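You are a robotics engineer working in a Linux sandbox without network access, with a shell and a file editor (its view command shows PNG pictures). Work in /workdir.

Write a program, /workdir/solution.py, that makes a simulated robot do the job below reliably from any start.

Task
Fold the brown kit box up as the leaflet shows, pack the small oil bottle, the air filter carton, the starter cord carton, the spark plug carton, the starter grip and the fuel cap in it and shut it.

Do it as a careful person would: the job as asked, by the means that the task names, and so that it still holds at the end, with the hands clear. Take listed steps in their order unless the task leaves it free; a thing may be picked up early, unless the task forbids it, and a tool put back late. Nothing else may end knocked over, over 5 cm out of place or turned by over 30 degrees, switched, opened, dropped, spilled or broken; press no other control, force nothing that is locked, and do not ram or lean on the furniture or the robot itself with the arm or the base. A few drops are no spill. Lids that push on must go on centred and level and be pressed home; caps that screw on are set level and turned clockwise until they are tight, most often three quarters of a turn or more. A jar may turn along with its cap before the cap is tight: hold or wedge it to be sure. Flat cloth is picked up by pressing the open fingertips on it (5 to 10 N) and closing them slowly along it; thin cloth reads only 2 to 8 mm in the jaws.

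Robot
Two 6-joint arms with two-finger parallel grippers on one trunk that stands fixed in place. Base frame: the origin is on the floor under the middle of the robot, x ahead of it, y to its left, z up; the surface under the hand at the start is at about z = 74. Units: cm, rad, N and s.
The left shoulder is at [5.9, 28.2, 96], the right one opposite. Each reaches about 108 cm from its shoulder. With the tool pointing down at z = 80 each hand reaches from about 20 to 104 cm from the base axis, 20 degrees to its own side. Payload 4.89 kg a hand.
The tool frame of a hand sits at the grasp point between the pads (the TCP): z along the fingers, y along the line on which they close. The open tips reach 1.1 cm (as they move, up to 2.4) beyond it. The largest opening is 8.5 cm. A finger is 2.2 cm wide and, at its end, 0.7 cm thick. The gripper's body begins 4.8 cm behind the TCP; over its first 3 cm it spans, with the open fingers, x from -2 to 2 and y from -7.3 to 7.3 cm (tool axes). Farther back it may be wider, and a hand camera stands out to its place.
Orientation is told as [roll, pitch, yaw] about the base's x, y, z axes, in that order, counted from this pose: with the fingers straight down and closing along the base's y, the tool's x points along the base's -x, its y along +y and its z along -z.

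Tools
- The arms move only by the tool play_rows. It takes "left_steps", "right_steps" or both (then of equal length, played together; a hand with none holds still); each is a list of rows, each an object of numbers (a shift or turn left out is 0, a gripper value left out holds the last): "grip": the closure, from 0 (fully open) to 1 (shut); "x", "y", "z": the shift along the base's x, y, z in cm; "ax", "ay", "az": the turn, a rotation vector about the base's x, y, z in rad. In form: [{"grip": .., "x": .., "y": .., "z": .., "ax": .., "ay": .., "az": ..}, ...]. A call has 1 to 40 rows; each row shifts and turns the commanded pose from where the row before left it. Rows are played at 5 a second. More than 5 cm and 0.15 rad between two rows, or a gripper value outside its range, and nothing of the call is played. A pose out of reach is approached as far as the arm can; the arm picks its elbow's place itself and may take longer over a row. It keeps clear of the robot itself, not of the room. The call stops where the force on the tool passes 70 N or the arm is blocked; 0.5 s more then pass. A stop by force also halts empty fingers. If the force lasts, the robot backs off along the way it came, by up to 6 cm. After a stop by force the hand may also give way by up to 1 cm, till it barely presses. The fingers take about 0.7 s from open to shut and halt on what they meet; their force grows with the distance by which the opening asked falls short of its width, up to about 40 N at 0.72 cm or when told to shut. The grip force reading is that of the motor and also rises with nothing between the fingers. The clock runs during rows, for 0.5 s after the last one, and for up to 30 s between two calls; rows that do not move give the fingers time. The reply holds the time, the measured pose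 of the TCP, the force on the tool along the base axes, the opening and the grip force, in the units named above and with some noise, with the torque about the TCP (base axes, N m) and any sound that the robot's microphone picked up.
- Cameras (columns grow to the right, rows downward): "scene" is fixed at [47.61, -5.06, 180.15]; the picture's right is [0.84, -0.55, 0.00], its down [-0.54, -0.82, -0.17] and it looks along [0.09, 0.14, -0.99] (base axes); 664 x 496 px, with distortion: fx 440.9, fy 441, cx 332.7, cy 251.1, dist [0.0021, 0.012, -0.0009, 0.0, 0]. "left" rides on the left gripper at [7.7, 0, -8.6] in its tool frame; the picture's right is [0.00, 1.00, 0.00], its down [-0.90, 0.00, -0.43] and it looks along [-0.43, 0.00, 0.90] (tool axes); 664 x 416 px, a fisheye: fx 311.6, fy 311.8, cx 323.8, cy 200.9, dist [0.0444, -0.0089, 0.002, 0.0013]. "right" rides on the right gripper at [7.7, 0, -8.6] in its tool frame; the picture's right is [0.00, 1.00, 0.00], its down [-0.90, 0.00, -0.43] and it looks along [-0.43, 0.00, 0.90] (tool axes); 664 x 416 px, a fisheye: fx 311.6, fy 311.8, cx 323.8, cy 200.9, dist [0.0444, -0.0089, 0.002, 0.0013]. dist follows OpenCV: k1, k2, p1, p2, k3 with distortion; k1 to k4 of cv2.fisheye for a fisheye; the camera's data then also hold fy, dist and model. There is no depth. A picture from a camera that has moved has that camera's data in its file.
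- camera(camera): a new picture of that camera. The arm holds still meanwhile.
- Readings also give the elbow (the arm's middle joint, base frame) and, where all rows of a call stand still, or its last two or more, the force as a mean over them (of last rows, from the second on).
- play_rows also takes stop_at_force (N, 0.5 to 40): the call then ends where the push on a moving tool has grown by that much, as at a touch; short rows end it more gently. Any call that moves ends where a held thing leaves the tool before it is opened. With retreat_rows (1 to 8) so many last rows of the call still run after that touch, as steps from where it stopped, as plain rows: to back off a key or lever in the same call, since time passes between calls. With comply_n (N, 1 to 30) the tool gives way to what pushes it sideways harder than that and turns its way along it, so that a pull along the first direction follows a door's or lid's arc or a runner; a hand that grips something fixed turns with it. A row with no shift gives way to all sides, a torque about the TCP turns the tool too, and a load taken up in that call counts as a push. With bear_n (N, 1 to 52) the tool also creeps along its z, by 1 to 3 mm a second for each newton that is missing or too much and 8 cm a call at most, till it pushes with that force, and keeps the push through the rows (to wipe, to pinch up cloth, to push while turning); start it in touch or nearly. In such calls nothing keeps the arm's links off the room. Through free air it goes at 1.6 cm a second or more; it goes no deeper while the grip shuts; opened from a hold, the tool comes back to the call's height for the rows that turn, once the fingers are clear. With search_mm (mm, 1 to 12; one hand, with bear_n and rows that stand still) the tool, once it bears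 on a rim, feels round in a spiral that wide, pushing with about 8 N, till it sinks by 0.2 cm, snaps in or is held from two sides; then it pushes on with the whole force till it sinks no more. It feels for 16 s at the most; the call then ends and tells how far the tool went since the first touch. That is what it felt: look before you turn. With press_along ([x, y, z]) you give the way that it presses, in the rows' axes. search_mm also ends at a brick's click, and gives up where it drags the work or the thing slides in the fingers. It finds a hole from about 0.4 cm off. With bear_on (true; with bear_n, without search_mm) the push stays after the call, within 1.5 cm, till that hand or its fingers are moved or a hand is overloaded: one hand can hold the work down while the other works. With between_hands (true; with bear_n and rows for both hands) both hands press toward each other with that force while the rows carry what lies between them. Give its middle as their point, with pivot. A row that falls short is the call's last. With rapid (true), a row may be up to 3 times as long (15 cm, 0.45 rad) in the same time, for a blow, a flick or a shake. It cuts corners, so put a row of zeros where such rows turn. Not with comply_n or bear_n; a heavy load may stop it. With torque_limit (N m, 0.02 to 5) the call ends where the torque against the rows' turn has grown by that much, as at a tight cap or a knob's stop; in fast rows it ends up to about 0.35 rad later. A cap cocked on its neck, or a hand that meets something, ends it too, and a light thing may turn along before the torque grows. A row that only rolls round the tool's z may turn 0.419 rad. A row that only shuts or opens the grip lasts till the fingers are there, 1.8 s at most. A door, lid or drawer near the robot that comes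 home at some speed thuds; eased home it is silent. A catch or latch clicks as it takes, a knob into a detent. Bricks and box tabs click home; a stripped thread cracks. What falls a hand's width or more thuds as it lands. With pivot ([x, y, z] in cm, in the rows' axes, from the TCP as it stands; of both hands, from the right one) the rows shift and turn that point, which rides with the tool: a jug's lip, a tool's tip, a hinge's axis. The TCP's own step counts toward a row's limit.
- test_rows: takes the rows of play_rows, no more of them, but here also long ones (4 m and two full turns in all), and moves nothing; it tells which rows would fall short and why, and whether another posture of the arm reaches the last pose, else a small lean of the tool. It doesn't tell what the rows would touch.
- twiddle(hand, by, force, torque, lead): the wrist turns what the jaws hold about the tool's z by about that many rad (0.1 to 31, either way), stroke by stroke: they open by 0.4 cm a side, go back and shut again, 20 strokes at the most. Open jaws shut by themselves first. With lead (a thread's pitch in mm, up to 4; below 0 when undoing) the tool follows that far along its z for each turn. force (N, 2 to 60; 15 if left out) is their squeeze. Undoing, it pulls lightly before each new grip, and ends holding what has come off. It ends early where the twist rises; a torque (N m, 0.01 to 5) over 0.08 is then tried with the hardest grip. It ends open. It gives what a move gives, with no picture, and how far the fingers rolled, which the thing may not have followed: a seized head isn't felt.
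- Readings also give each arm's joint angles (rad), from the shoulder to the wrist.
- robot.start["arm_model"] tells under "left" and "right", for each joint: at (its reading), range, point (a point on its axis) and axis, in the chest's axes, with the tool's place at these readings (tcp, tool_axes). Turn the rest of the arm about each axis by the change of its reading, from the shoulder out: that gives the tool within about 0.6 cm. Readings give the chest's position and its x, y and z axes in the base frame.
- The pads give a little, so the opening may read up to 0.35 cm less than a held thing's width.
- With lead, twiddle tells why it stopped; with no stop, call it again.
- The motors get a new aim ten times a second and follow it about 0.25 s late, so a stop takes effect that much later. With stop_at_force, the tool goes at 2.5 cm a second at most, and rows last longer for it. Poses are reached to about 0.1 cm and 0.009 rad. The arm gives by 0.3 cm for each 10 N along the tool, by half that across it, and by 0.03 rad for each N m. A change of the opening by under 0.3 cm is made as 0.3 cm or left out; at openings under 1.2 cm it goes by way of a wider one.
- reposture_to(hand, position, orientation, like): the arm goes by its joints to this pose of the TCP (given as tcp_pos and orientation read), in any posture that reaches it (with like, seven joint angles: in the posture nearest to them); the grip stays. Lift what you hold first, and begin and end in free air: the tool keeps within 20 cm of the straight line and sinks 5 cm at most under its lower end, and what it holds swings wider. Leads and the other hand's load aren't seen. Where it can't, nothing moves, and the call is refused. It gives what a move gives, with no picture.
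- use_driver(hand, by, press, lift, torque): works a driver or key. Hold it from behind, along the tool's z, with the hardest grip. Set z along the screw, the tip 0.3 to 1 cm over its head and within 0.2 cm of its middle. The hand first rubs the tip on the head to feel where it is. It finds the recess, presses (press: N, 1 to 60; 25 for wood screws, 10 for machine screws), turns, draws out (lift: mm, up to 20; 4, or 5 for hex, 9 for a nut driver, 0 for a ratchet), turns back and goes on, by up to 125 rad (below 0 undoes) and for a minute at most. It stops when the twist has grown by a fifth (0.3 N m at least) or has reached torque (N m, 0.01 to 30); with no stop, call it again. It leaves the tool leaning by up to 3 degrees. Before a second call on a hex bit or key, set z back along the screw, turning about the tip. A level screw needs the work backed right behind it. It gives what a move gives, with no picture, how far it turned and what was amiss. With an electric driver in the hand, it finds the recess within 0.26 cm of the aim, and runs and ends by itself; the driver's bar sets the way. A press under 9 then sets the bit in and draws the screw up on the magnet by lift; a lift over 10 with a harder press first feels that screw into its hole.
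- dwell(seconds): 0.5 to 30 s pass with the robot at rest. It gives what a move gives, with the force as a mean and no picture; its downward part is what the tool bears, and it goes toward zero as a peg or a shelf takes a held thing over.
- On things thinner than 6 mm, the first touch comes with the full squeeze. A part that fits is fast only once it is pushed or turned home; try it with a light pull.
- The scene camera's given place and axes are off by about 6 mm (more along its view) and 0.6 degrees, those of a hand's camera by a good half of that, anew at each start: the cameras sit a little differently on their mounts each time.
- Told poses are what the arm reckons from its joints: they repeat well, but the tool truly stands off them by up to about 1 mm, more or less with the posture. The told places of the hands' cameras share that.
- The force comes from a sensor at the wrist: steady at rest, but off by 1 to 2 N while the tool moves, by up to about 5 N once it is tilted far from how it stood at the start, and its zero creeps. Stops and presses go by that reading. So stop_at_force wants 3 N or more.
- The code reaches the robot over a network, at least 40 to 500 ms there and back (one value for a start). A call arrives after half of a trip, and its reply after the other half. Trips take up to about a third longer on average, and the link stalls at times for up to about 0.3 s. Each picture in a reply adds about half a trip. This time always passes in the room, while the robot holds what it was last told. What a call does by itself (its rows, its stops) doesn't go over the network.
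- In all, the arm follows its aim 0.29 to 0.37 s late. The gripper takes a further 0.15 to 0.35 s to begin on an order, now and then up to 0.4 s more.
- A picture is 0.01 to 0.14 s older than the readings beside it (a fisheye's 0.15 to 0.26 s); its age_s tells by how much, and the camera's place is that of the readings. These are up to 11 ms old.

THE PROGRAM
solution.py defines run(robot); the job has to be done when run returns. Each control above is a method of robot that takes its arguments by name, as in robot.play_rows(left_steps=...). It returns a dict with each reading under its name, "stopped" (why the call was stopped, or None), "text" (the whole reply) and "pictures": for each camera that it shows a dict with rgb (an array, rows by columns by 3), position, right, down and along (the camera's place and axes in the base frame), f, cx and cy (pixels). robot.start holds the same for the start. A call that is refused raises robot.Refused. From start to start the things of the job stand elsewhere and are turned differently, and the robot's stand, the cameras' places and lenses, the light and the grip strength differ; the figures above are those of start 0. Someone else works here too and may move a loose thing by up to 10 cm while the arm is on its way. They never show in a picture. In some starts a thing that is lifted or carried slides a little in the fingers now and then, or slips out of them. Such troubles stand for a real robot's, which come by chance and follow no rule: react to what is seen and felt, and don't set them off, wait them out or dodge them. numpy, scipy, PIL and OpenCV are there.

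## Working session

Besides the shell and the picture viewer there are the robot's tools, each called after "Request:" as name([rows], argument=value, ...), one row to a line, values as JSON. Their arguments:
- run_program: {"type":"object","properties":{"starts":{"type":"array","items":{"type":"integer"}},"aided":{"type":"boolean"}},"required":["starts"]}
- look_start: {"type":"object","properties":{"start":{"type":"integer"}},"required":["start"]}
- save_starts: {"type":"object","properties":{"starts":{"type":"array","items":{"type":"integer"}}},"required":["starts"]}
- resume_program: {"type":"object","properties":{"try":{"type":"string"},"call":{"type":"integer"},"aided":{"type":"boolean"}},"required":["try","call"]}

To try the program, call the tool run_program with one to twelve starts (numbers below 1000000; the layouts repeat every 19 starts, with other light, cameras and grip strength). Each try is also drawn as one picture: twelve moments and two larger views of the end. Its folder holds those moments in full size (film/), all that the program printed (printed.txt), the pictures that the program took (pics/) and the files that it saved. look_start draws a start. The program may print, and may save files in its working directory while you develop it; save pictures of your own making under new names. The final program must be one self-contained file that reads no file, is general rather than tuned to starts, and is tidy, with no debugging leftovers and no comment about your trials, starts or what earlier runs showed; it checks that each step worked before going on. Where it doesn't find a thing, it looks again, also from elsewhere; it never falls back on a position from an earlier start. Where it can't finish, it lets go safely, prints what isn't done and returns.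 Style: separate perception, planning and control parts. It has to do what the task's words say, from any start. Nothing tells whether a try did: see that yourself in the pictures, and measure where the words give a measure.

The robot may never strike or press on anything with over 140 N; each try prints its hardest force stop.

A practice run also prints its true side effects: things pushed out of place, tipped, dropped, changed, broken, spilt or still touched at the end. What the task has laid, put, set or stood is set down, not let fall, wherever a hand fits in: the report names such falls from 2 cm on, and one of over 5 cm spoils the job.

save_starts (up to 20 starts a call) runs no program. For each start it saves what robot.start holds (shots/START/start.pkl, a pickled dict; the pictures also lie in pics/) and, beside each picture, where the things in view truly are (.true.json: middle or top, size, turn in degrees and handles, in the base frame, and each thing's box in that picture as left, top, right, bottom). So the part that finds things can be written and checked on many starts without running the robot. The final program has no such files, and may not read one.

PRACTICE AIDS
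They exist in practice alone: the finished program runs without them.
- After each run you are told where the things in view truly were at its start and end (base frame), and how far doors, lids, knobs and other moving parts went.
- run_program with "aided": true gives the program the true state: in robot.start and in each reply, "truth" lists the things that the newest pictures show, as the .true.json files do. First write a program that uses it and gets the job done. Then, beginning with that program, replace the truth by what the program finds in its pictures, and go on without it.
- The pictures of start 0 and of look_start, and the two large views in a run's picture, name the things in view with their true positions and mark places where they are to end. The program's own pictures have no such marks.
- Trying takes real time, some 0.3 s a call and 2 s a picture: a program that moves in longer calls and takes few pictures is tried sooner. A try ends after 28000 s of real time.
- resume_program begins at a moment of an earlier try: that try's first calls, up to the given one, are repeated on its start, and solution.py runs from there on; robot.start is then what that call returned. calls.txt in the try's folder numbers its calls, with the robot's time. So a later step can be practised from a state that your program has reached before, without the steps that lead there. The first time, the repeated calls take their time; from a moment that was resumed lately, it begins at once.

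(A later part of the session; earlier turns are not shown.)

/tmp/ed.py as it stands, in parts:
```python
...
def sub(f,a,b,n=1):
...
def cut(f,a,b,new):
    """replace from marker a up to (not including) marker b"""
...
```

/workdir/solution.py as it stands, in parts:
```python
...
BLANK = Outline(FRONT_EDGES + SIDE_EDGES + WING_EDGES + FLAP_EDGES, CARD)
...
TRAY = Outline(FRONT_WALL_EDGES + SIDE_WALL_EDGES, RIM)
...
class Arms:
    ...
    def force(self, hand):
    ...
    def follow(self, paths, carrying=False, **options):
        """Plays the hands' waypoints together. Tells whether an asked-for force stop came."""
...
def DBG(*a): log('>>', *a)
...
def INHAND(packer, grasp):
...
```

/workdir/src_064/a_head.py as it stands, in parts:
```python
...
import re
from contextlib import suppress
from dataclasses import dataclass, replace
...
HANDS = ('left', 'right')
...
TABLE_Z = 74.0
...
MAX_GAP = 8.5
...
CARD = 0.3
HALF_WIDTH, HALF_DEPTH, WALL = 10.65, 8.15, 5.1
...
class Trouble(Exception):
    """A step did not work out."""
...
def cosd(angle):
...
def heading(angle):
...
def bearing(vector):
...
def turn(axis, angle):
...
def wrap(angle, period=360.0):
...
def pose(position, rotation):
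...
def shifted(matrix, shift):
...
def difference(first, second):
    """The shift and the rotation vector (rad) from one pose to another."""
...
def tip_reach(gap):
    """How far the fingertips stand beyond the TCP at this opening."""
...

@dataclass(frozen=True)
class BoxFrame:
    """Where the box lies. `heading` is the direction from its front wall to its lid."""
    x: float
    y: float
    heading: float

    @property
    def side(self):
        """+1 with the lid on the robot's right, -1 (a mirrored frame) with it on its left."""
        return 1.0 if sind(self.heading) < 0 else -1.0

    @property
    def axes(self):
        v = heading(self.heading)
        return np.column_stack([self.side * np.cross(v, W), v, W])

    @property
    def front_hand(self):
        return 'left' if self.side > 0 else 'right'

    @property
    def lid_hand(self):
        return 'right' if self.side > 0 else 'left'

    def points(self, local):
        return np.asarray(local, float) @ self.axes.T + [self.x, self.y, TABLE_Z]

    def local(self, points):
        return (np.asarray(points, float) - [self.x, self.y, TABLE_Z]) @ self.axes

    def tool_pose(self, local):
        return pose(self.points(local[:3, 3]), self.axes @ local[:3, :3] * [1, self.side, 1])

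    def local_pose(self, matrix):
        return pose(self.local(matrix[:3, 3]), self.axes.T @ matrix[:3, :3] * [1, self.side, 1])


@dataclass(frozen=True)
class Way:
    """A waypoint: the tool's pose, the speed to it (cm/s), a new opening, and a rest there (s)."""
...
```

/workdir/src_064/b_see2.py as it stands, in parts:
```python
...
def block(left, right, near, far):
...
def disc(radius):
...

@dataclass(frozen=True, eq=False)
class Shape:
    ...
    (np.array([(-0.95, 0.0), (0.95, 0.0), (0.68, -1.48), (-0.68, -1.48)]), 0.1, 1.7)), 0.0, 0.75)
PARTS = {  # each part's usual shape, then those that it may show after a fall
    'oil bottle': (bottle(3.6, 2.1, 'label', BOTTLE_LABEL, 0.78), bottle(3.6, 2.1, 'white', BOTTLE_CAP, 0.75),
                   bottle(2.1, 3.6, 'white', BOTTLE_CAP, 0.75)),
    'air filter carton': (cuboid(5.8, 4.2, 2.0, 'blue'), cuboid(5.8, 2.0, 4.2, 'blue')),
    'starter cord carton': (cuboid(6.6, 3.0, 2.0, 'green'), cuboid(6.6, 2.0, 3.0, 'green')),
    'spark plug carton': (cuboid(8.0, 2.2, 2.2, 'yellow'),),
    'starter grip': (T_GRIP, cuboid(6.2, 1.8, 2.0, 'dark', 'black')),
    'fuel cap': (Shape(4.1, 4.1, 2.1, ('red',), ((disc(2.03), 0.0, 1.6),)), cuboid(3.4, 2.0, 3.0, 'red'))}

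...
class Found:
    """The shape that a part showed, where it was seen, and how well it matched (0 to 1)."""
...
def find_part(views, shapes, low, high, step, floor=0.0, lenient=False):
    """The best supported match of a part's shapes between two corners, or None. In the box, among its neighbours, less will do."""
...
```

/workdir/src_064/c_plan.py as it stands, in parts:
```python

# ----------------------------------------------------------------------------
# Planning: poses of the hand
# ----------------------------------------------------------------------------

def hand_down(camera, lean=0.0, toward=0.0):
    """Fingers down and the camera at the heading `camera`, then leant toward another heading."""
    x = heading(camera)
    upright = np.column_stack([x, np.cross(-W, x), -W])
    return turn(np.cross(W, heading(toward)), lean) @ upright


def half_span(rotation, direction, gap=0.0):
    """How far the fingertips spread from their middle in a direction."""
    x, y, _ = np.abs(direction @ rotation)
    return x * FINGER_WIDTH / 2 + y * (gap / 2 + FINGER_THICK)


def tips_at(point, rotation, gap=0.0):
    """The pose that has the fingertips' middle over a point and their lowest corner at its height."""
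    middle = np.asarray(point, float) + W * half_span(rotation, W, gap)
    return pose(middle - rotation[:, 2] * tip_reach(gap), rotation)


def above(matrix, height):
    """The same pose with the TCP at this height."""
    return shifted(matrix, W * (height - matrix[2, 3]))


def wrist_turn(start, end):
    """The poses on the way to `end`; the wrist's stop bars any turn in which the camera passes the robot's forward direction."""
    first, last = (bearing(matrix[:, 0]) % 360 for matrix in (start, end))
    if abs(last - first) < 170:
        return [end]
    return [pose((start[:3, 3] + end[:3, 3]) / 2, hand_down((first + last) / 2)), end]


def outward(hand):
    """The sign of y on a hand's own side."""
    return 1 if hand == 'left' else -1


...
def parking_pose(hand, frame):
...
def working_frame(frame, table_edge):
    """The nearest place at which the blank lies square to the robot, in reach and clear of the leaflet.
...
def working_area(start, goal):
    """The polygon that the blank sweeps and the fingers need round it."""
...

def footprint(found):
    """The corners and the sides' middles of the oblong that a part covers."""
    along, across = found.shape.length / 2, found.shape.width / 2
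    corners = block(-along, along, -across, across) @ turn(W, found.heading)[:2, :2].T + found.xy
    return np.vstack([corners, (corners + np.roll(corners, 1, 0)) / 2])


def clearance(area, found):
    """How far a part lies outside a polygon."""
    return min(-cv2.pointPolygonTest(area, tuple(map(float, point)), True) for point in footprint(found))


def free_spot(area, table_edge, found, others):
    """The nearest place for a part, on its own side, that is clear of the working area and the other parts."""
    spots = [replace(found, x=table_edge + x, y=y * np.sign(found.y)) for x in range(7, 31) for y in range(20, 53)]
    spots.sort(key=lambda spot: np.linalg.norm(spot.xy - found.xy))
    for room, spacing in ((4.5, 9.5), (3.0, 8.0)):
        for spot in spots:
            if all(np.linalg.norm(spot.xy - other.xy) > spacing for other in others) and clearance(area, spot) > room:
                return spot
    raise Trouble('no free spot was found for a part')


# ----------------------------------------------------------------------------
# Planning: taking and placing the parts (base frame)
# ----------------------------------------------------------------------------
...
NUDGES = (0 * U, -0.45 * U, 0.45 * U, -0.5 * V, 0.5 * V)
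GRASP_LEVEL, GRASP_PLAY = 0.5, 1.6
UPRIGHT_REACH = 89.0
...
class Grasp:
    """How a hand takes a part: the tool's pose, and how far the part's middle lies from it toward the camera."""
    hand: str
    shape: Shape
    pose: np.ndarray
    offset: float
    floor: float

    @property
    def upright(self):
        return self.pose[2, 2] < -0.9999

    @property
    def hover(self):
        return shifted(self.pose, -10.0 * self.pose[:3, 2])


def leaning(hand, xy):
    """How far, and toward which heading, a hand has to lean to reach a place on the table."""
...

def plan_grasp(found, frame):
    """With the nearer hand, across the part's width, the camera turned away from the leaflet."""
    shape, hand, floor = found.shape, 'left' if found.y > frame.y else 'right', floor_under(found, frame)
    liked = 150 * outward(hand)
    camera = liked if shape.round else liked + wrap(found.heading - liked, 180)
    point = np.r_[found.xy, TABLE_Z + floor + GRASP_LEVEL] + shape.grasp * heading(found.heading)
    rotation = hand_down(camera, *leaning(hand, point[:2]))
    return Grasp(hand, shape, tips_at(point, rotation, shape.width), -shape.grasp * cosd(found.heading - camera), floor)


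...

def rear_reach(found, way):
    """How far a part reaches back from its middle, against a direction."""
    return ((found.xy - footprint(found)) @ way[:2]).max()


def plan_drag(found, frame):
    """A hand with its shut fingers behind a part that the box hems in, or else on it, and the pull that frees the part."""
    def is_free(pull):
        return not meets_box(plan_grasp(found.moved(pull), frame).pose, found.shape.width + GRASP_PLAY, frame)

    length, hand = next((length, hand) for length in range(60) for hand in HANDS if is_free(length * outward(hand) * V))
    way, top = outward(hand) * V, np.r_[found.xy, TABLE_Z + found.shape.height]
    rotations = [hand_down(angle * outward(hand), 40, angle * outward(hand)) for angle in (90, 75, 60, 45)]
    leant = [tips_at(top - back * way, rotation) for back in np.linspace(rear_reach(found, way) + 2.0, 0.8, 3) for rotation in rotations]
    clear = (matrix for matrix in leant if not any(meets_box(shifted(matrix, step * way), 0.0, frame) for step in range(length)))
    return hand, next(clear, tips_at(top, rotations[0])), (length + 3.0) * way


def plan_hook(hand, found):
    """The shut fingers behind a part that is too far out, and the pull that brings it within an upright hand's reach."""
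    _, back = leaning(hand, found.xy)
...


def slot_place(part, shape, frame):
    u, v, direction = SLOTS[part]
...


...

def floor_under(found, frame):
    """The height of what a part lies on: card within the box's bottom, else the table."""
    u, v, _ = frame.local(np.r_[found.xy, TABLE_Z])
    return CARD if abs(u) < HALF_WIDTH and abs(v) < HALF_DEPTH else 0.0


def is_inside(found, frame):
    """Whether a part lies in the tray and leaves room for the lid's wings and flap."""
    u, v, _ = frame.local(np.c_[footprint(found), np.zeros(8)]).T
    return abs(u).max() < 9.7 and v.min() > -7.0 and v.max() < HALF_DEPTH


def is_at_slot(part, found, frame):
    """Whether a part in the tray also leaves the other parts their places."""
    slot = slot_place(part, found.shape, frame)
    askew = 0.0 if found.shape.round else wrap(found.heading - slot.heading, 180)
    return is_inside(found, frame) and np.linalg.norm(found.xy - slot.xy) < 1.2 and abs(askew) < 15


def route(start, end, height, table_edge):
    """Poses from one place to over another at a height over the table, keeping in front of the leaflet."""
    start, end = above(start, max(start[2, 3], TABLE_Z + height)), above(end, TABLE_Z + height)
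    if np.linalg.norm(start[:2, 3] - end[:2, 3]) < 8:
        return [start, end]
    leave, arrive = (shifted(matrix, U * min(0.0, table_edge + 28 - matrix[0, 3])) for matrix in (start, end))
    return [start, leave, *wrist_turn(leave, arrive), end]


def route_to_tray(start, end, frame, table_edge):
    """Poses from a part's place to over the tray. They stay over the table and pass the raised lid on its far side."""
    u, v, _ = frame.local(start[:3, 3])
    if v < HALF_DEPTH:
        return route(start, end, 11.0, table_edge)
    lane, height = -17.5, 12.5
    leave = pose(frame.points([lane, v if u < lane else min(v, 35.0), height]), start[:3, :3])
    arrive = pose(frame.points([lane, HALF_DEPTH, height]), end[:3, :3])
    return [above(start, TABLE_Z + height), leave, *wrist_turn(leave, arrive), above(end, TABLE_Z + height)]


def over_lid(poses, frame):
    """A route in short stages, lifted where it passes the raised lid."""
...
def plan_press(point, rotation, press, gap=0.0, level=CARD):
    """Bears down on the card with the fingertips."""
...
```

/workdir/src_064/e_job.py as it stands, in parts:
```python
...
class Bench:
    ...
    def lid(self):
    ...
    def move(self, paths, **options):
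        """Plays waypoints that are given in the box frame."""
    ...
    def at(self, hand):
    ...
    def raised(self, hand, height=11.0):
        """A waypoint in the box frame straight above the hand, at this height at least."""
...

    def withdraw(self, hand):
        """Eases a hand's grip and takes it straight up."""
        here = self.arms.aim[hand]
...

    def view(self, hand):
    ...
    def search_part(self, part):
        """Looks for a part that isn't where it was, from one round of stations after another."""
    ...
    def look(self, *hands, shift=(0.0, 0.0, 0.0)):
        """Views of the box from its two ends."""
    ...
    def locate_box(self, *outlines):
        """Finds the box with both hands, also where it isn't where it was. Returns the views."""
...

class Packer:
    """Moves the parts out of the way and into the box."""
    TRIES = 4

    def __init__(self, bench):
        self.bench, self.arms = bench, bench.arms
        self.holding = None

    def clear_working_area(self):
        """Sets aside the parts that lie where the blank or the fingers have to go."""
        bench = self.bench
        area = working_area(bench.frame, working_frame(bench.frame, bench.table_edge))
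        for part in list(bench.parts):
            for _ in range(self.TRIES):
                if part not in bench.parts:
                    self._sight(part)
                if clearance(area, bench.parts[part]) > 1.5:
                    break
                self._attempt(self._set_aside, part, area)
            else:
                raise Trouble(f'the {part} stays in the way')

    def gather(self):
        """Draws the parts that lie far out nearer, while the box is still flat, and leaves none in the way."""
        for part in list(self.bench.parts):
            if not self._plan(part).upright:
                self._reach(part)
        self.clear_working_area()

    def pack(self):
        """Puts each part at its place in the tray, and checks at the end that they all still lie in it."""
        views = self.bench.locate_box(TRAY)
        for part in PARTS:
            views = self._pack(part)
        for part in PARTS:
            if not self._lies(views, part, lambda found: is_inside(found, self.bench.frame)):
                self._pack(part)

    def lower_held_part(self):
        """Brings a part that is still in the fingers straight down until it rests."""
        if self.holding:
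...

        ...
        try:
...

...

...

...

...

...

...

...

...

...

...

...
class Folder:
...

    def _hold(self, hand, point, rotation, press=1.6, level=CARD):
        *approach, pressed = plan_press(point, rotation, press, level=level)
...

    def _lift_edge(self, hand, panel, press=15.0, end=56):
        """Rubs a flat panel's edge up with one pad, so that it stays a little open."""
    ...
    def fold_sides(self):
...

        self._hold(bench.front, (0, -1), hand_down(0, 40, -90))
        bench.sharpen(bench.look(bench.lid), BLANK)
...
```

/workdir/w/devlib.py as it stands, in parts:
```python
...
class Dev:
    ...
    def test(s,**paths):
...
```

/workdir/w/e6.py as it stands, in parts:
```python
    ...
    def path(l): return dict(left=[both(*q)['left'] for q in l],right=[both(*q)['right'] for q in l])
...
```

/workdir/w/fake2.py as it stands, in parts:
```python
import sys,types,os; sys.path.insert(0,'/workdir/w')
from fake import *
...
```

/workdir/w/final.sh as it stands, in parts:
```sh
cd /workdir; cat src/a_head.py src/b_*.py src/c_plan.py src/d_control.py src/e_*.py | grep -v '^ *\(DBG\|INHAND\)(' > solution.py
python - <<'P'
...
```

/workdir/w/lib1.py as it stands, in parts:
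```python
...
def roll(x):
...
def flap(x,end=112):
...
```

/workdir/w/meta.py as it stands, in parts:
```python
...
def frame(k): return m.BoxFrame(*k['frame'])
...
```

```bash
cd /workdir; python - <<'P'
import sys; sys.path.insert(0,'/workdir/w')
from ed import *
f='c_plan.py'
cut(f,'def footprint(found):','def clearance(','''def footprint(found):
    """Points along the outline of what a part covers."""
    along, across = found.shape.length / 2, found.shape.width / 2
    corners = block(-along, along, -across, across)
    outline = disc(along) if found.shape.round else np.vstack(np.linspace(corners, np.roll(corners, 1, 0), 4, endpoint=False))
    return outline @ turn(W, found.heading)[:2, :2].T + found.xy


def distance_to(found, points):
    """How far the nearest of some points lies outside what a part covers."""
    offsets = abs((points - found.xy) @ turn(W, found.heading)[:2, :2])
    if found.shape.round:
        return np.hypot(*offsets.T).min(initial=np.inf) - found.shape.width / 2
    return (offsets - [found.shape.length / 2, found.shape.width / 2]).max(1).min(initial=np.inf)


def space_between(first, second):
    """The free space between two parts; below zero where one lies on the other."""
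    return min(distance_to(one, np.vstack([footprint(other), other.xy])) for one, other in ((first, second), (second, first)))


''')
sub(f,'''def free_spot(area, table_edge, found, others):
    """The nearest place for a part, on its own side, that is clear of the working area and the other parts."""
    spots = [replace(found, x=table_edge + x, y=y * np.sign(found.y)) for x in range(7, 31) for y in range(20, 53)]''',
'''def free_spot(area, table_edge, hand, found, others):
    """The nearest place for a part, on a hand's side, that is clear of the working area and the other parts."""
    spots = [replace(found, x=table_edge + x, y=y * outward(hand)) for x in range(7, 31) for y in range(20, 53)]''')
cut(f,'# Planning: taking and placing the parts','GRASP_LEVEL, GRASP_PLAY','''# Planning: taking the parts (base frame)
# ----------------------------------------------------------------------------

''')
sub(f,"GRASP_LEVEL, GRASP_PLAY = 0.5, 1.6","GRASP_LEVEL, GRASP_PLAY, LEAST_PLAY = 0.5, 1.6, 0.8")
sub(f,'''    """How a hand takes a part: the tool's pose, and how far the part's middle lies from it toward the camera."""
    hand: str
    shape: Shape
    pose: np.ndarray
    offset: float
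    floor: float
''','''    """How a hand takes a part: the tool's pose, and how far the part's middle lies from it toward the camera."""
    hand: str
    shape: Shape
    pose: np.ndarray
    offset: float
    floor: float
    play: float = GRASP_PLAY

    @property
    def opening(self):
        return self.shape.width + self.play
''')
cut(f,'def plan_grasp(found, frame):','def rear_reach','''def floor_under(found, frame):
    """The height of what a part lies on: card within the box's bottom, else the table."""
    u, v, _ = frame.local(np.r_[found.xy, TABLE_Z])
    return CARD if abs(u) < HALF_WIDTH and abs(v) < HALF_DEPTH else 0.0


def plan_grasp(found, frame):
    """With the nearer hand, across the part's width, the camera turned away from the leaflet."""
    shape, hand, floor = found.shape, 'left' if found.y > frame.y else 'right', floor_under(found, frame)
    liked = 150 * outward(hand)
    camera = liked + wrap(found.heading - liked, 180)
    point = np.r_[found.xy, TABLE_Z + floor + GRASP_LEVEL] + shape.grasp * heading(found.heading)
    rotation = hand_down(camera, *leaning(hand, point[:2]))
    return Grasp(hand, shape, tips_at(point, rotation, shape.width), -shape.grasp * cosd(found.heading - camera), floor)


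def every_grasp(found, frame):
    """The usual grasp, then those for a part that lies close to something: with less play, at other places, by its ends."""
    shape = found.shape
    if shape.round:
        holds = [replace(found, heading=found.heading + angle) for angle in range(0, 180, 15)]
    else:
        holds = [found] + [replace(found, shape=replace(shape, width=width, grasp=along), heading=found.heading + angle)
                           .moved(across * heading(found.heading + 90)) for angle, width, along, across in shape.holds]
    return [replace(plan_grasp(hold, frame), play=play) for hold in holds for play in (GRASP_PLAY, LEAST_PLAY)]


def hand_hull(matrix, gap):
    """Points on the fingers, from their tips up, on the gripper's body and on its camera."""
    fingers = [(1.1, gap / 2 + back, tip_reach(gap) - rise) for back, rise in ((0.0, 0.0), (0.7, 0.0), (1.25, 1.5), (2.2, 4.0))]
    points = [(x * side, y * end, z) for x, y, z in fingers + [(2.0, 7.3, -4.8), (4.0, 2.5, -6.5)] for side in (1, 0, -1) for end in (1, -1)]
    return np.array(points + [(10.0, 2.5, -6.5), (10.0, -2.5, -6.5)]) @ matrix[:3, :3].T + matrix[:3, 3]


def meets_box(matrix, gap, frame):
    """Whether a hand that comes down to a pose in or beside the open box would touch its walls or its raised lid."""
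    u, v, w = frame.local(hand_hull(matrix, gap)).T
    box = (abs(u) < 11.3) & (v > -9.0) & (v < 26.5) & (w < np.maximum(5.8, 0.7 * v - 0.6))
    hollow = (abs(u) < 10.7) & (v > -7.7) & (v < 7.9)
    return bool(np.any(~hollow & (box | (w < 5.8)) if hollow[0] else box))


def meets_parts(matrix, gap, parts):
    """Whether the fingers of a hand that comes down to a pose would land on one of these parts."""
    hull = hand_hull(matrix, gap)
    return any(distance_to(part, hull[hull[:, 2] < TABLE_Z + 2.6, :2]) < 0.1 for part in parts)


''')
cut(f,'def plan_drag(found, frame):','    length, hand = next(','''def plan_drag(found, frame, others):
    """A hand with its shut fingers behind a part that is hemmed in, or else on it, and the pull that frees the part."""
    def is_free(pull):
        grasp = plan_grasp(found.moved(pull), frame)
        return not meets_box(grasp.pose, grasp.opening, frame) and not meets_parts(grasp.pose, grasp.opening, others)

''')
cut(f,'def slot_place(','def route(start','''# ----------------------------------------------------------------------------
# Planning: carrying and placing the parts (base frame)
# ----------------------------------------------------------------------------

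SLOTS = {  # u, v and the direction of the part's length
    'oil bottle': (-4.6, 3.0, 0), 'air filter carton': (6.05, 2.6, 0), 'starter cord carton': (-5.95, -2.85, 90),
    'spark plug carton': (1.65, -2.15, 90), 'starter grip': (6.05, -3.05, 90), 'fuel cap': (-1.95, -2.3, 0)}
SPARE_SLOTS = [(u, v, direction) for u in np.arange(-8.0, 8.1, 0.5) for v in np.arange(-5.5, 6.1, 0.5) for direction in (0, 90)]
NUDGES = (0 * U, -0.45 * U, 0.45 * U, -0.5 * V, 0.5 * V)


def slot_place(slot, shape, frame):
    u, v, direction = slot
    return Found(shape, *frame.points([u, v, 0.0])[:2], frame.heading + 90 + direction)


def slot_of(found, frame):
    return (*frame.local(np.r_[found.xy, TABLE_Z])[:2], wrap(found.heading - frame.heading - 90, 180))


def slot_pose(slot, grasp, frame):
    """The tool's pose with the part on the box's floor at a slot."""
    u, v, direction = slot
    camera = direction * (1 if grasp.hand == frame.lid_hand else -1)
    point = np.array([u, v, CARD + GRASP_LEVEL]) - grasp.offset * heading(camera)
    return frame.tool_pose(tips_at(point, hand_down(camera), grasp.shape.width))


def is_inside(found, frame, margin=0.0):
    """Whether a part lies in the tray and leaves room for the lid's wings and flap."""
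    u, v, _ = frame.local(np.insert(footprint(found), 2, TABLE_Z, axis=1)).T
    return abs(u).max() < 9.7 - margin and v.min() > -7.0 + margin and v.max() < HALF_DEPTH - margin


def is_at_slot(slot, found, frame):
    place = slot_place(slot, found.shape, frame)
    askew = 0.0 if found.shape.round else wrap(found.heading - place.heading, 180)
    return np.linalg.norm(found.xy - place.xy) < 1.2 and abs(askew) < 15


def slot_is_free(slot, shape, lying, frame):
    """Whether a part can be set down at a slot, with it and the fingers clear of the walls and of the parts that lie there."""
    place = slot_place(slot, shape, frame)
    if not is_inside(place, frame, 0.7) or any(space_between(place, other) < 0.35 for other in lying):
        return False
    matrix, gap = slot_pose(slot, plan_grasp(place, frame), frame), shape.width + LEAST_PLAY
    return not meets_box(matrix, gap, frame) and not meets_parts(matrix, gap, lying)


def slots_round(stray, slots, packed, waiting, frame):
    """The slots of the waiting parts, changed as far as a stray part in the tray is in their way; None if there is no room."""
    wider = replace(stray.shape, length=stray.shape.length + 0.6, width=stray.shape.width + 0.6)
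    slots, moved = dict(slots), [replace(stray, shape=wider)]
    for index, (part, shape) in enumerate(waiting.items()):
        if slot_is_free(slots[part], shape, moved, frame):
            continue
        places = [slot_place(slots[other], lies_as, frame) for other, lies_as in {**packed, **waiting}.items() if other != part]
        nearest = sorted(SPARE_SLOTS, key=lambda slot: np.hypot(slot[0] - slots[part][0], slot[1] - slots[part][1]))
        slots[part] = next((slot for kept in (places, places[:len(packed) + index]) for slot in nearest
                            if slot_is_free(slot, shape, kept + moved, frame)), None)
        if slots[part] is None:
            return None
        moved.append(slot_place(slots[part], shape, frame))
    return slots


''')
P
sed -n '/^def plan_hook/,/^# Planning: carrying/p' src/c_plan.py | tail -8; grep -n "round" src/*.py | grep -v "round(" | cut -c1-170
```

```text
    _, back = leaning(hand, found.xy)
    point = np.r_[found.xy, TABLE_Z + GRASP_LEVEL] - (rear_reach(found, heading(back)) + 1.4) * heading(back)
    pull = next(length for length in range(30) if not leaning(hand, found.xy + length * heading(back)[:2])[0]) + 1.5
    return tips_at(point, hand_down(back - 90 * outward(hand), leaning(hand, point[:2])[0], back)), pull * heading(back)


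# ----------------------------------------------------------------------------
# Planning: carrying and placing the parts (base frame)
src/b_see.py:130:    """How much warmer than its surroundings each point of a grid looks, over all views."""
src/b_see.py:135:        around = cv2.GaussianBlur(warmth * seen, (0, 0), 5) / (cv2.GaussianBlur(seen, (0, 0), 5) + 1e-6)
src/b_see.py:136:        total += np.clip(warmth - around, -0.08, 0.08) * seen
src/b_see2.py:75:DARKNESS = {'dark': 0.55, 'black': 0.75}    # how far below the surroundings' log brightness; a shadow may be dark, too
src/b_see2.py:132:        """The best match near a blob's middle, with the part lying either way round."""
src/b_see2.py:136:        angle = max(range(0, 1 if self.shape.round else 360, 12), key=lambda angle: self._score(start(angle)))
src/b_see2.py:157:        """Shared over joint area of the part's silhouette and the mask round it."""
src/b_see2.py:190:        around = cv2.morphologyEx(blue, cv2.MORPH_CLOSE, np.ones((int(4.2 / self.step) | 1,) * 2, np.uint8))
src/b_see2.py:191:        label = around - cv2.GaussianBlur(blue, (0, 0), 0.3 / self.step) > 0.5
src/b_see2.py:208:    """Matches the bottle with its label out of sight: an evenly light body with darker surroundings, next to the black cap."""
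src/c_plan.py:44:SURVEYS = (  # rounds of the left hand's stations: x, y, z and the camera's heading
src/c_plan.py:100:    """The polygon that the blank sweeps and the fingers need round it."""
src/c_plan.py:109:    outline = disc(along) if found.shape.round else np.vstack(np.linspace(corners, np.roll(corners, 1, 0), 4, endpoint=False))
src/c_plan.py:116:    if found.shape.round:
src/c_plan.py:198:    if shape.round:
src/c_plan.py:290:    askew = 0.0 if found.shape.round else wrap(found.heading - place.heading, 180)
src/c_plan.py:437:    """Sweeps an ear round with one finger and pinches it toward its side, so that it sets square.
src/c_plan.py:468:    """The jaws round the inner wall, their tips `depth` from the front wall's top."""
src/c_plan.py:523:    """The jaws round the flap, their tips `depth` from its crease."""
src/dev.py:77:            DBG('find', part + ('#%d' % shapes.index(f.shape) if f and len(shapes) > 1 else ''), 'NONE' if f is None else '%.1f,%.1f,%d/%.2f' % (f.x - t['ce
src/e_job.py:38:        """Waypoints in the base frame from where a hand is to over a pose, round the leaflet and over the lid."""
src/e_job.py:96:        """Looks for a part that isn't where it was, from one round of stations after another."""
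```

```bash
cd /workdir; python - <<'P'
import sys; sys.path.insert(0,'/workdir/w')
from ed import *
f='b_see2.py'
cut(f,'@dataclass(frozen=True, eq=False)','PARTS = {','''@dataclass(frozen=True)
class Hold:
    """Where jaws can take a part: its width there, their place from its middle, and their turn from square to its length."""
    width: float
    along: float = 0.0
    across: float = 0.0
    twist: float = 0.0


@dataclass(frozen=True, eq=False)
class Shape:
    """A part as it lies on the table.

    `patches` are the convex pieces that show its colour, each with its lowest
    and highest level; of several `colours`, any may match, and a match counts
    from `fair` on. The first of its `holds` is the usual one.
    """
    length: float
    width: float
    height: float
    colours: tuple
    patches: tuple
    holds: tuple
    fair: float = 0.7

    @property
    def round(self):
        return self.length == self.width


def cuboid(length, width, height, *colours):
    holds = [Hold(width, share * (length / 2 - 0.9)) for share in (0, 0.5, -0.5, 1, -1)]
    holds += [Hold(length, 0.0, share * (width / 2 - 0.3), 90) for share in (0, 1, -1) if length + 1.6 < MAX_GAP]
    return Shape(length, width, height, colours, ((block(-length / 2, length / 2, -width / 2, width / 2), 0.0, height),), tuple(holds))


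def bottle(width, height, colour, mark, fair):
    holds = tuple(Hold(width, along) for along in (-0.7, -1.9, 0.9, -3.0))
    return Shape(8.0, width, height, (colour,), ((mark, height, height),), holds, fair)


BOTTLE_LABEL, BOTTLE_CAP = block(-3.35, 1.45, -1.35, 1.35), block(2.7, 4.0, -0.75, 0.75)
T_GRIP = Shape(6.2, 3.0, 1.8, ('dark', 'black'), (
    (np.array([(-3.1, 1.48), (3.1, 1.48), (3.1, 0.35), (0.95, 0.0), (-0.95, 0.0), (-3.1, 0.35)]), 0.1, 1.7),
    (np.array([(-0.95, 0.0), (0.95, 0.0), (0.68, -1.48), (-0.68, -1.48)]), 0.1, 1.7)),
    (Hold(3.0), Hold(6.2, 0.0, 0.7, 90), Hold(1.3, 2.4, 0.85), Hold(1.3, -2.4, 0.85), Hold(6.2, 0.0, -0.1, 90)), 0.75)
ROUND_CAP = Shape(4.1, 4.1, 2.1, ('red',), ((disc(2.03), 0.0, 1.6),), tuple(Hold(4.1, twist=twist) for twist in range(0, 180, 15)))
''')
sub(f,"(Shape(4.1, 4.1, 2.1, ('red',), ((disc(2.03), 0.0, 1.6),)), cuboid","(ROUND_CAP, cuboid")
f='c_plan.py'
cut(f,'''    """How a hand takes a part: the tool's pose''','''    @property
    def upright''','''    """How a hand takes a part: the tool's pose, and how far the part's middle lies from it toward the camera."""
    hand: str
    shape: Shape
    hold: Hold
    pose: np.ndarray
    offset: float
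    floor: float
    opening: float

    @property
    def usual(self):
        return self.shape.round or self.hold is self.shape.holds[0]

''')
cut(f,'def plan_grasp(found, frame):','def hand_hull','''def plan_grasp(found, frame, hold=None, play=GRASP_PLAY):
    """With the nearer hand, by the usual hold unless another is given, the camera turned away from the leaflet."""
    shape, hand, floor = found.shape, 'left' if found.y > frame.y else 'right', floor_under(found, frame)
    hold, liked = hold or shape.holds[0], 150 * outward(hand)
    camera = liked + wrap(hold.twist + (0.0 if shape.round else found.heading - liked), 180)
    off_middle = turn(W, found.heading) @ [hold.along, hold.across, 0.0]
    point = np.r_[found.xy, TABLE_Z + floor + GRASP_LEVEL] + off_middle
    matrix = tips_at(point, hand_down(camera, *leaning(hand, point[:2])), hold.width)
    return Grasp(hand, shape, hold, matrix, -off_middle @ heading(camera), floor, hold.width + play)


def every_grasp(found, frame):
    """The usual grasp first, then those that a part may need which lies close to something."""
    return [plan_grasp(found, frame, hold, play) for hold in found.shape.holds for play in (GRASP_PLAY, LEAST_PLAY)]


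def is_near(first, second, shift, angle):
    """Whether two poses differ by less than a shift and an angle."""
    step = difference(first, second)
    return np.linalg.norm(step[:3]) < shift and np.linalg.norm(step[3:]) < np.radians(angle)


''')
sub(f,'''def plan_hook(hand, found):''','''def plan_inward_drag(found, frame):
    """In the box frame: where to hold the front wall down, shut fingers on a part in the tray, and their pull toward its middle."""
    u, v, direction = slot_of(found, frame)
    at_top = tips_at((u, v, CARD + found.shape.height), hand_down(90 if abs(direction) < 45 else 0))
    return (-np.copysign(8.5, u), -7.6), at_top, -3.2 * heading(bearing((u, v)))


def plan_hook(hand, found):''')
f='e_job.py'
# hold moves to the bench
s=open('/workdir/src/e_job.py').read()
i=s.index('    def _hold(self, hand, point'); j=s.index('    def _lift_edge')
s=s[:i]+s[j:]
s=s.replace('self._hold(','bench.hold(')
s=s.replace('''    def withdraw(self, hand):''','''    def hold(self, hand, point, rotation, press=1.6, level=CARD):
        """Holds the box down with one hand's fingertips."""
        *approach, pressed = plan_press(point, rotation, press, level=level)
        self.move({hand: [self.raised(hand)] + approach})
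        free = self.arms.force(hand)
        self.move({hand: [pressed]})
        DBG('hold', press, self.arms.force(hand) - free)
        if (self.arms.force(hand) - free)[2] < 5 * press:
            raise Trouble('the hand that should hold the box down meets nothing')

    def withdraw(self, hand):''')
open('/workdir/src/e_job.py','w').write(s)
cut(f,'class Packer:','# ----------------------------------------------------------------------------\n# Control: folding the box','''class Packer:
    """Moves the parts out of the way and into the box."""
    TRIES = 4

    def __init__(self, bench):
        self.bench, self.arms = bench, bench.arms
        self.area = self.holding = None
        self.slots, self.packed = dict(SLOTS), {}

    def clear_working_area(self):
        """Sets aside the parts that lie where the blank or the fingers have to go."""
        bench = self.bench
        self.area = working_area(bench.frame, working_frame(bench.frame, bench.table_edge))
        for part in list(bench.parts):
            for _ in range(self.TRIES):
                if part not in bench.parts:
                    self._sight(part)
                if clearance(self.area, bench.parts[part]) > 1.5:
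                    break
                with self._minding_slips(part):
                    self._set_aside(part, self._take(part))
            else:
                raise Trouble(f'the {part} stays in the way')

    def gather(self):
        """Draws the parts that lie far out nearer, while the box is still flat, and leaves none in the way."""
        for part in list(self.bench.parts):
            if not self._plan(part).upright:
                self._reach(part)
        self.clear_working_area()

    def pack(self):
        """Puts each part at its place in the tray, and checks at the end that all which are in sight still lie in it."""
        bench = self.bench
        views = bench.locate_box(TRAY)
        for part in PARTS:
            views = self._pack(part)
        for part in PARTS:
            covered = any(space_between(self._place(part), other) < 0 for other in self._others(part))
            if not covered and not self._lies(views, part, lambda found: is_inside(found, bench.frame)):
                del self.packed[part]
                views = self._pack(part)

    def lower_held_part(self):
        """Brings a part that is still in the fingers straight down until it rests."""
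        if self.holding:
            hand = self.holding.hand
            self.arms.follow({hand: [Way(above(self.arms.aim[hand], self.holding.pose[2, 3]), 2.5)]}, stop_at_force=4.0)

    @contextmanager
    def _minding_slips(self, part):
        """After a slip the hand rises, and the part has to be looked for."""
        bench = self.bench
        try:
            yield
        except Slip:
            hand, self.holding = self.holding.hand, None
            del bench.parts[part]
            bench.fallen.add(part)
            bench.move({hand: [bench.raised(hand, 22.0)]})

    def _place(self, part):
        """Where a part is known to lie; a packed one goes with the box."""
        return slot_place(self.slots[part], self.packed[part], self.bench.frame) if part in self.packed else self.bench.parts[part]

    def _others(self, part):
        return [self._place(other) for other in self.bench.parts if other != part]

    def _pack(self, part):
        """Returns the views that were taken once the part lay at its place."""
        bench = self.bench
        for _ in range(2 * self.TRIES):
            if part in bench.parts and self._plan(part).floor and not self._free_grasps(part):
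                self._drag_inward(part)
            else:
                with self._minding_slips(part):
                    self._put_in(part)
            views = bench.locate_box(TRAY)
            if self._lies(views, part, lambda found: self._may_stay(part, found)):
                self.packed[part] = bench.parts[part].shape
                return views
        raise Trouble(f'the {part} is not packed')

    def _may_stay(self, part, found):
        """Whether a part lies at its slot, or elsewhere in the tray with room left for the rest, whose slots are then changed."""
        bench = self.bench
        if not is_inside(found, bench.frame):
            return False
        if is_at_slot(self.slots[part], found, bench.frame):
            return True
        waiting = {other: bench.parts[other].shape if other in bench.parts else PARTS[other][0]
                   for other in PARTS if other != part and other not in self.packed}
        slots = slots_round(found, self.slots, self.packed, waiting, bench.frame)
        DBG('stray', part, slots and {k: v for k, v in slots.items() if v != self.slots[k]})
        if slots:
            self.slots = {**slots, part: slot_of(found, bench.frame)}
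        return bool(slots)

    def _put_in(self, part):
        """Sets a part down at its slot, or a little beside it where it meets something; failing that, puts it back.

        Only the usual hold leaves the fingers room in the tray, so a part that needs another is first set down in the open.
        """
        bench = self.bench
        grasp = self._take(part)
        if not grasp.usual:
            self._set_aside(part, grasp)
            return
        target = slot_pose(self.slots[part], grasp, bench.frame)
        poses = route_to_tray(grasp.pose, target, bench.frame, bench.table_edge)
        self._carry(grasp, poses)
        if any(self._lower(grasp, shifted(target, bench.frame.axes @ nudge)) for nudge in NUDGES):
            bench.parts[part] = slot_place(self.slots[part], grasp.shape, bench.frame)
        else:
            self._carry(grasp, poses[::-1])
            self._lower(grasp, grasp.pose)
        self._let_go(grasp)

    def _lies(self, views, part, test):
        """Whether a part passes a test of its place in the tray; where the views leave a doubt, a hand takes a closer look."""
        bench = self.bench
        shapes = bench.shapes(part)
        slot = slot_place(self.slots[part], shapes[0], bench.frame)
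        found = find_part(views, shapes, slot.xy - 4, slot.xy + 4, 0.08, CARD)
        if found is not None:
            bench.parts[part] = found
        if found is None or not (is_at_slot(self.slots[part], found, bench.frame) and is_inside(found, bench.frame)):
            self._sight(part)
        return test(bench.parts[part])

    def _set_aside(self, part, grasp):
        """Puts a gripped part down at the nearest free spot on the table."""
        bench, found = self.bench, self.bench.parts[part]
        spot = free_spot(self.area, bench.table_edge, grasp.hand, found, self._others(part))
        target = shifted(grasp.pose, np.r_[spot.xy - found.xy, -grasp.floor])
        if bench.lid_raised and grasp.floor:
            self._carry(grasp, route_to_tray(target, grasp.pose, bench.frame, bench.table_edge)[::-1])
        else:
            self._carry(grasp, [way.pose for way in bench.route(grasp.hand, target, 7.0)])
        self._lower(grasp, target)
        self._let_go(grasp)
        bench.parts[part] = spot

    def _go_over(self, hand, matrix, gap):
        """Parks the other hand and brings this one to a pose from above."""
        bench, other = self.bench, next(other for other in HANDS if other != hand)
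        self.arms.follow({other: bench.route(other, parking_pose(other, bench.frame), 24.0)})
        ways = bench.route(hand, matrix, 14.0)
        self.arms.follow({hand: [replace(ways[0], gap=gap)] + ways[1:] + [Way(matrix, rest=0.6)]})

    def _plan(self, part):
        return plan_grasp(self.bench.parts[part], self.bench.frame)

    def _meets_box(self, grasp):
        return self.bench.lid_raised and meets_box(grasp.pose, grasp.opening, self.bench.frame)

    def _is_hemmed_in(self, grasp):
        return not grasp.floor and self._meets_box(grasp)

    def _free_grasps(self, part):
        others = self._others(part)
        return [grasp for grasp in every_grasp(self.bench.parts[part], self.bench.frame)
                if not self._meets_box(grasp) and not meets_parts(grasp.pose, grasp.opening, others)]

    def _sight(self, part):
        """Looks at a part from right above it until it lies as it was expected to. Returns its usual grasp."""
        bench = self.bench
        for _ in range(2 * self.TRIES):
            searched = part not in bench.parts
            if searched:
                bench.search_part(part)
            expected, grasp = bench.parts[part], self._plan(part)
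            if self._is_hemmed_in(grasp):
                self._drag_out(part)
                continue
            self._go_over(grasp.hand, grasp.hover, MAX_GAP)
            found = find_part([bench.view(grasp.hand)], bench.shapes(part), expected.xy - 12, expected.xy + 12, 0.08, grasp.floor, searched)
            if found is None:
                del bench.parts[part]
                continue
            bench.parts[part] = found
            better = self._plan(part)
            if better.hand == grasp.hand and is_near(grasp.pose, better.pose, 2.0, 23) and not self._is_hemmed_in(better):
                return better
        raise Trouble(f'the {part} could not be made out')

    def _drag(self, hand, at_top, pull):
        """Lowers the fingertips by feel onto a part or behind it, pulls, and lifts them off."""
        height = self.arms.aim[hand][2, 3]
        on_part = self.arms.follow({hand: [Way(shifted(at_top, -W * 0.9), 1.5)]}, stop_at_force=4.0)
        start = shifted(self.arms.aim[hand], -W * (0.35 if on_part else 0.0))
        end = shifted(start, pull)
        self.arms.follow({hand: [Way(start, rest=0.4), Way(end, 4, rest=0.4), Way(above(end, height), 5)]})

    def _drag_out(self, part):
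        """Draws a part on the table away from what hems it in, and looks where the part and the box then lie."""
        bench = self.bench
        hand, at_top, pull = plan_drag(bench.parts[part], bench.frame, self._others(part))
        over = shifted(at_top, W * 1.3)
        outside = shifted(over, pull + 5.0 * outward(hand) * V)
        self._go_over(hand, outside, 0.0)
        self.arms.follow({hand: [Way(over, 8, rest=0.4)]})
        self._drag(hand, at_top, pull)
        self.arms.follow({hand: [Way(outside, 8), Way(above(outside, TABLE_Z + 24))]})
        bench.locate_box(TRAY if bench.lid_raised else BLANK)
        bench.search_part(part)

    def _drag_inward(self, part):
        """Draws a part that no fingers get round toward the tray's middle, while the other hand holds the box."""
        bench = self.bench
        spot, at_top, pull = plan_inward_drag(bench.parts[part], bench.frame)
        at_top, pull = bench.frame.tool_pose(at_top), bench.frame.axes @ pull
        self._go_over(bench.lid, shifted(at_top, W * 3.5), 0.0)
        bench.hold(bench.front, spot, hand_down(0, 55, -90), 0.9, 5.4)
        self._drag(bench.lid, at_top, pull)
        bench.move({bench.front: [Way(shifted(bench.at(bench.front), W * 3 - V * 4), 8)]})
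        bench.parts[part] = bench.parts[part].moved(pull)

    def _reach(self, part):
        """Sights a part, and hooks it nearer as long as an upright hand doesn't reach it."""
        for _ in range(self.TRIES):
            grasp = self._sight(part)
            if grasp.upright:
                return
            hand, found = grasp.hand, self.bench.parts[part]
            behind, pull = plan_hook(hand, found)
            self.arms.follow({hand: [Way(shifted(behind, W * 8), gap=0.0, rest=0.4), Way(shifted(behind, W * 3), 12)]})
            self.arms.follow({hand: [Way(behind, 2.5)]}, stop_at_force=4.0)
            end = shifted(self.arms.aim[hand], pull)
            self.arms.follow({hand: [Way(end, 5), Way(shifted(end, W * 8), 10)]})
            self.bench.parts[part] = found.moved(pull)
        raise Trouble(f'the {part} is out of reach')

    def _take(self, part):
        """Grips a part where it lies, by a hold that leaves the fingers room and has not failed there."""
        failed = []
        for _ in range(2 * self.TRIES):
            self._reach(part)
            grasps = [grasp for grasp in self._free_grasps(part) if not any(is_near(grasp.pose, other, 0.7, 20) for other in failed)]
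            DBG('grasps', len(grasps), grasps and (grasps[0].hold, grasps[0].opening))
            if not grasps:
                (self._drag_inward if self.bench.lid_raised and self._plan(part).floor else self._drag_out)(part)
            elif self._grip(grasps[0]):
                return grasps[0]
            else:
                failed.append(grasps[0].pose)
        raise Trouble(f'the {part} could not be gripped')

    def _grip(self, grasp):
        """Tells whether the fingers got down beside the part and closed on it; if not, the hand goes back up."""
        hand, width, over = grasp.hand, grasp.hold.width, shifted(grasp.pose, W * (grasp.shape.height + 0.5 + 2.0 * bool(grasp.floor)))
        self.arms.follow({hand: [Way(above(over, self.arms.aim[hand][2, 3]), gap=grasp.opening, rest=0.4), Way(over, 12)]})
        if not self.arms.follow({hand: [Way(grasp.pose, 2.5)]}, stop_at_force=5.0):
            self.arms.follow({hand: [Way(grasp.pose, gap=width - 0.7, rest=1.0)]})
            if abs(self.arms.gap(hand) - width + 0.1) < 0.35:
                self.holding = grasp
                return True
        wider = max(self.arms.gap(hand), width + LEAST_PLAY)
        self.arms.follow({hand: [Way(self.arms.aim[hand], gap=wider, rest=0.6), Way(grasp.hover, 10)]})
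        return False

    def _carry(self, grasp, poses):
        self.arms.follow({grasp.hand: [Way(matrix, 14.0) for matrix in poses]}, carrying=True)
        INHAND(self, grasp)

    def _lower(self, grasp, target):
        """Lowers the held part by feel. Tells whether it got down to the pose, and didn't come to rest on something else."""
        hand = grasp.hand
        clear = shifted(self.arms.aim[hand], W * 0.4)
        self.arms.follow({hand: [Way(clear), Way(above(target, clear[2, 3]), 5, rest=0.4)]}, carrying=True)
        descent = [Way(shifted(target, W * 0.4), 2.5), Way(shifted(target, -W * 0.05), 1.0)]
        self.arms.follow({hand: descent}, carrying=True, stop_at_force=4.0)
        return self.arms.aim[hand][2, 3] < target[2, 3] + 1.3

    def _let_go(self, grasp):
        hand = grasp.hand
        self.arms.follow({hand: [Way(self.arms.aim[hand], gap=grasp.hold.width + 0.7, rest=0.8)]})
        self.holding = None
        self.arms.follow({hand: [Way(shifted(self.arms.aim[hand], W * 3), 8), Way(above(self.arms.aim[hand], TABLE_Z + 12))]})


''')
sub('a_head.py','from contextlib import suppress','from contextlib import contextmanager, suppress')
P
sh w/final.sh; cp final_v2.py solution.py
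```

```text
unused ['_', '__init__', 'run']
1992 lines, widest 141 1 over 140
```

```bash
cd /workdir; ls; ls src w; cat w/final.sh; cat w/mk.sh; cat w/mkd.sh; wc -l src/*
```

```text
final_v1.py
final_v2.py
pics
runs
shots
solution.py
src
src_052
src_055
src_060
src_063
src_064
start0
w
src:
a_head.py
b_see.py
b_see2.py
c_plan.py
d_control.py
dev.py
e_job.py

w:
b1.py
b2.py
b3.py
cam.py
data.py
devlib.py
dist.py
drop.py
e1.py
e2.py
e3.py
e4.py
e5.py
e6.py
e7.py
ed.py
exp_drag.py
f1.py
f2.py
f3.py
f4.py
f5.py
fake.py
fake2.py
final.sh
g1.py
g2.py
g3.py
g54.py
g55.py
g60.py
g61.py
g62.py
h1.py
h2.py
hem.py
kin.py
lay.py
lay2.py
leaf007.png
leaf009.png
leaf011.png
leaf013.png
leaf016.png
lg.sh
lib1.py
m1.png
m121.png
m123.png
m2.png
meta.py
mk.sh
mkd.sh
mont.py
off.py
p1.py
p2.py
p3.py
p4.py
r.png
rect.py
s5.py
sh1.py
sh2.py
side.py
starts.txt
sum.sh
t.py
t2.py
t3.py
t4.py
top.py
tumble.py
cd /workdir; cat src/a_head.py src/b_*.py src/c_plan.py src/d_control.py src/e_*.py | grep -v '^ *\(DBG\|INHAND\)(' > solution.py
python - <<'P'
import ast,collections
s=open('/workdir/solution.py').read(); t=ast.parse(s); used=collections.Counter(); defs=[]
for n in ast.walk(t):
    if isinstance(n,ast.Name):
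        if isinstance(n.ctx,ast.Load): used[n.id]+=1
        else: defs.append(n.id)
    elif isinstance(n,ast.Attribute):
        if isinstance(n.ctx,ast.Load): used[n.attr]+=1
        else: defs.append(n.attr)
    elif isinstance(n,(ast.FunctionDef,ast.ClassDef)): defs.append(n.name)
    elif isinstance(n,ast.alias): defs.append((n.asname or n.name))
print('unused',sorted({d for d in defs if not used[d]}))
for f in ast.walk(t):
    if isinstance(f,ast.FunctionDef):
        L={n.id for n in ast.walk(f) if isinstance(n,ast.Name) and isinstance(n.ctx,ast.Load)}
        S={n.id for n in ast.walk(f) if isinstance(n,ast.Name) and isinstance(n.ctx,ast.Store)}|{a.arg for a in f.args.args}
        if S-L-{'_','self'}: print('local',f.name,S-L-{'_','self'})
print(len(s.splitlines()),'lines, widest',max(map(len,s.splitlines())), sum(len(l)>140 for l in s.splitlines()),'over 140')
P
# sh w/mk.sh "RESUME" "UNTIL"
cd /workdir; cat src/a_head.py src/b_*.py src/c_plan.py src/d_control.py src/e_*.py src/dev.py > solution.py; echo "RESUME=${1:-None}; UNTIL='${2}'" >> solution.py
# sh w/mkd.sh RESUME UNTIL DROPS
cd /workdir; sh w/mk.sh "$1" "$2"; echo "DROPS=$3" >> solution.py; cat w/drop.py >> solution.py
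   139 src/a_head.py
   268 src/b_see.py
   254 src/b_see2.py
   581 src/c_plan.py
   102 src/d_control.py
   109 src/dev.py
   655 src/e_job.py
  2108 total
```

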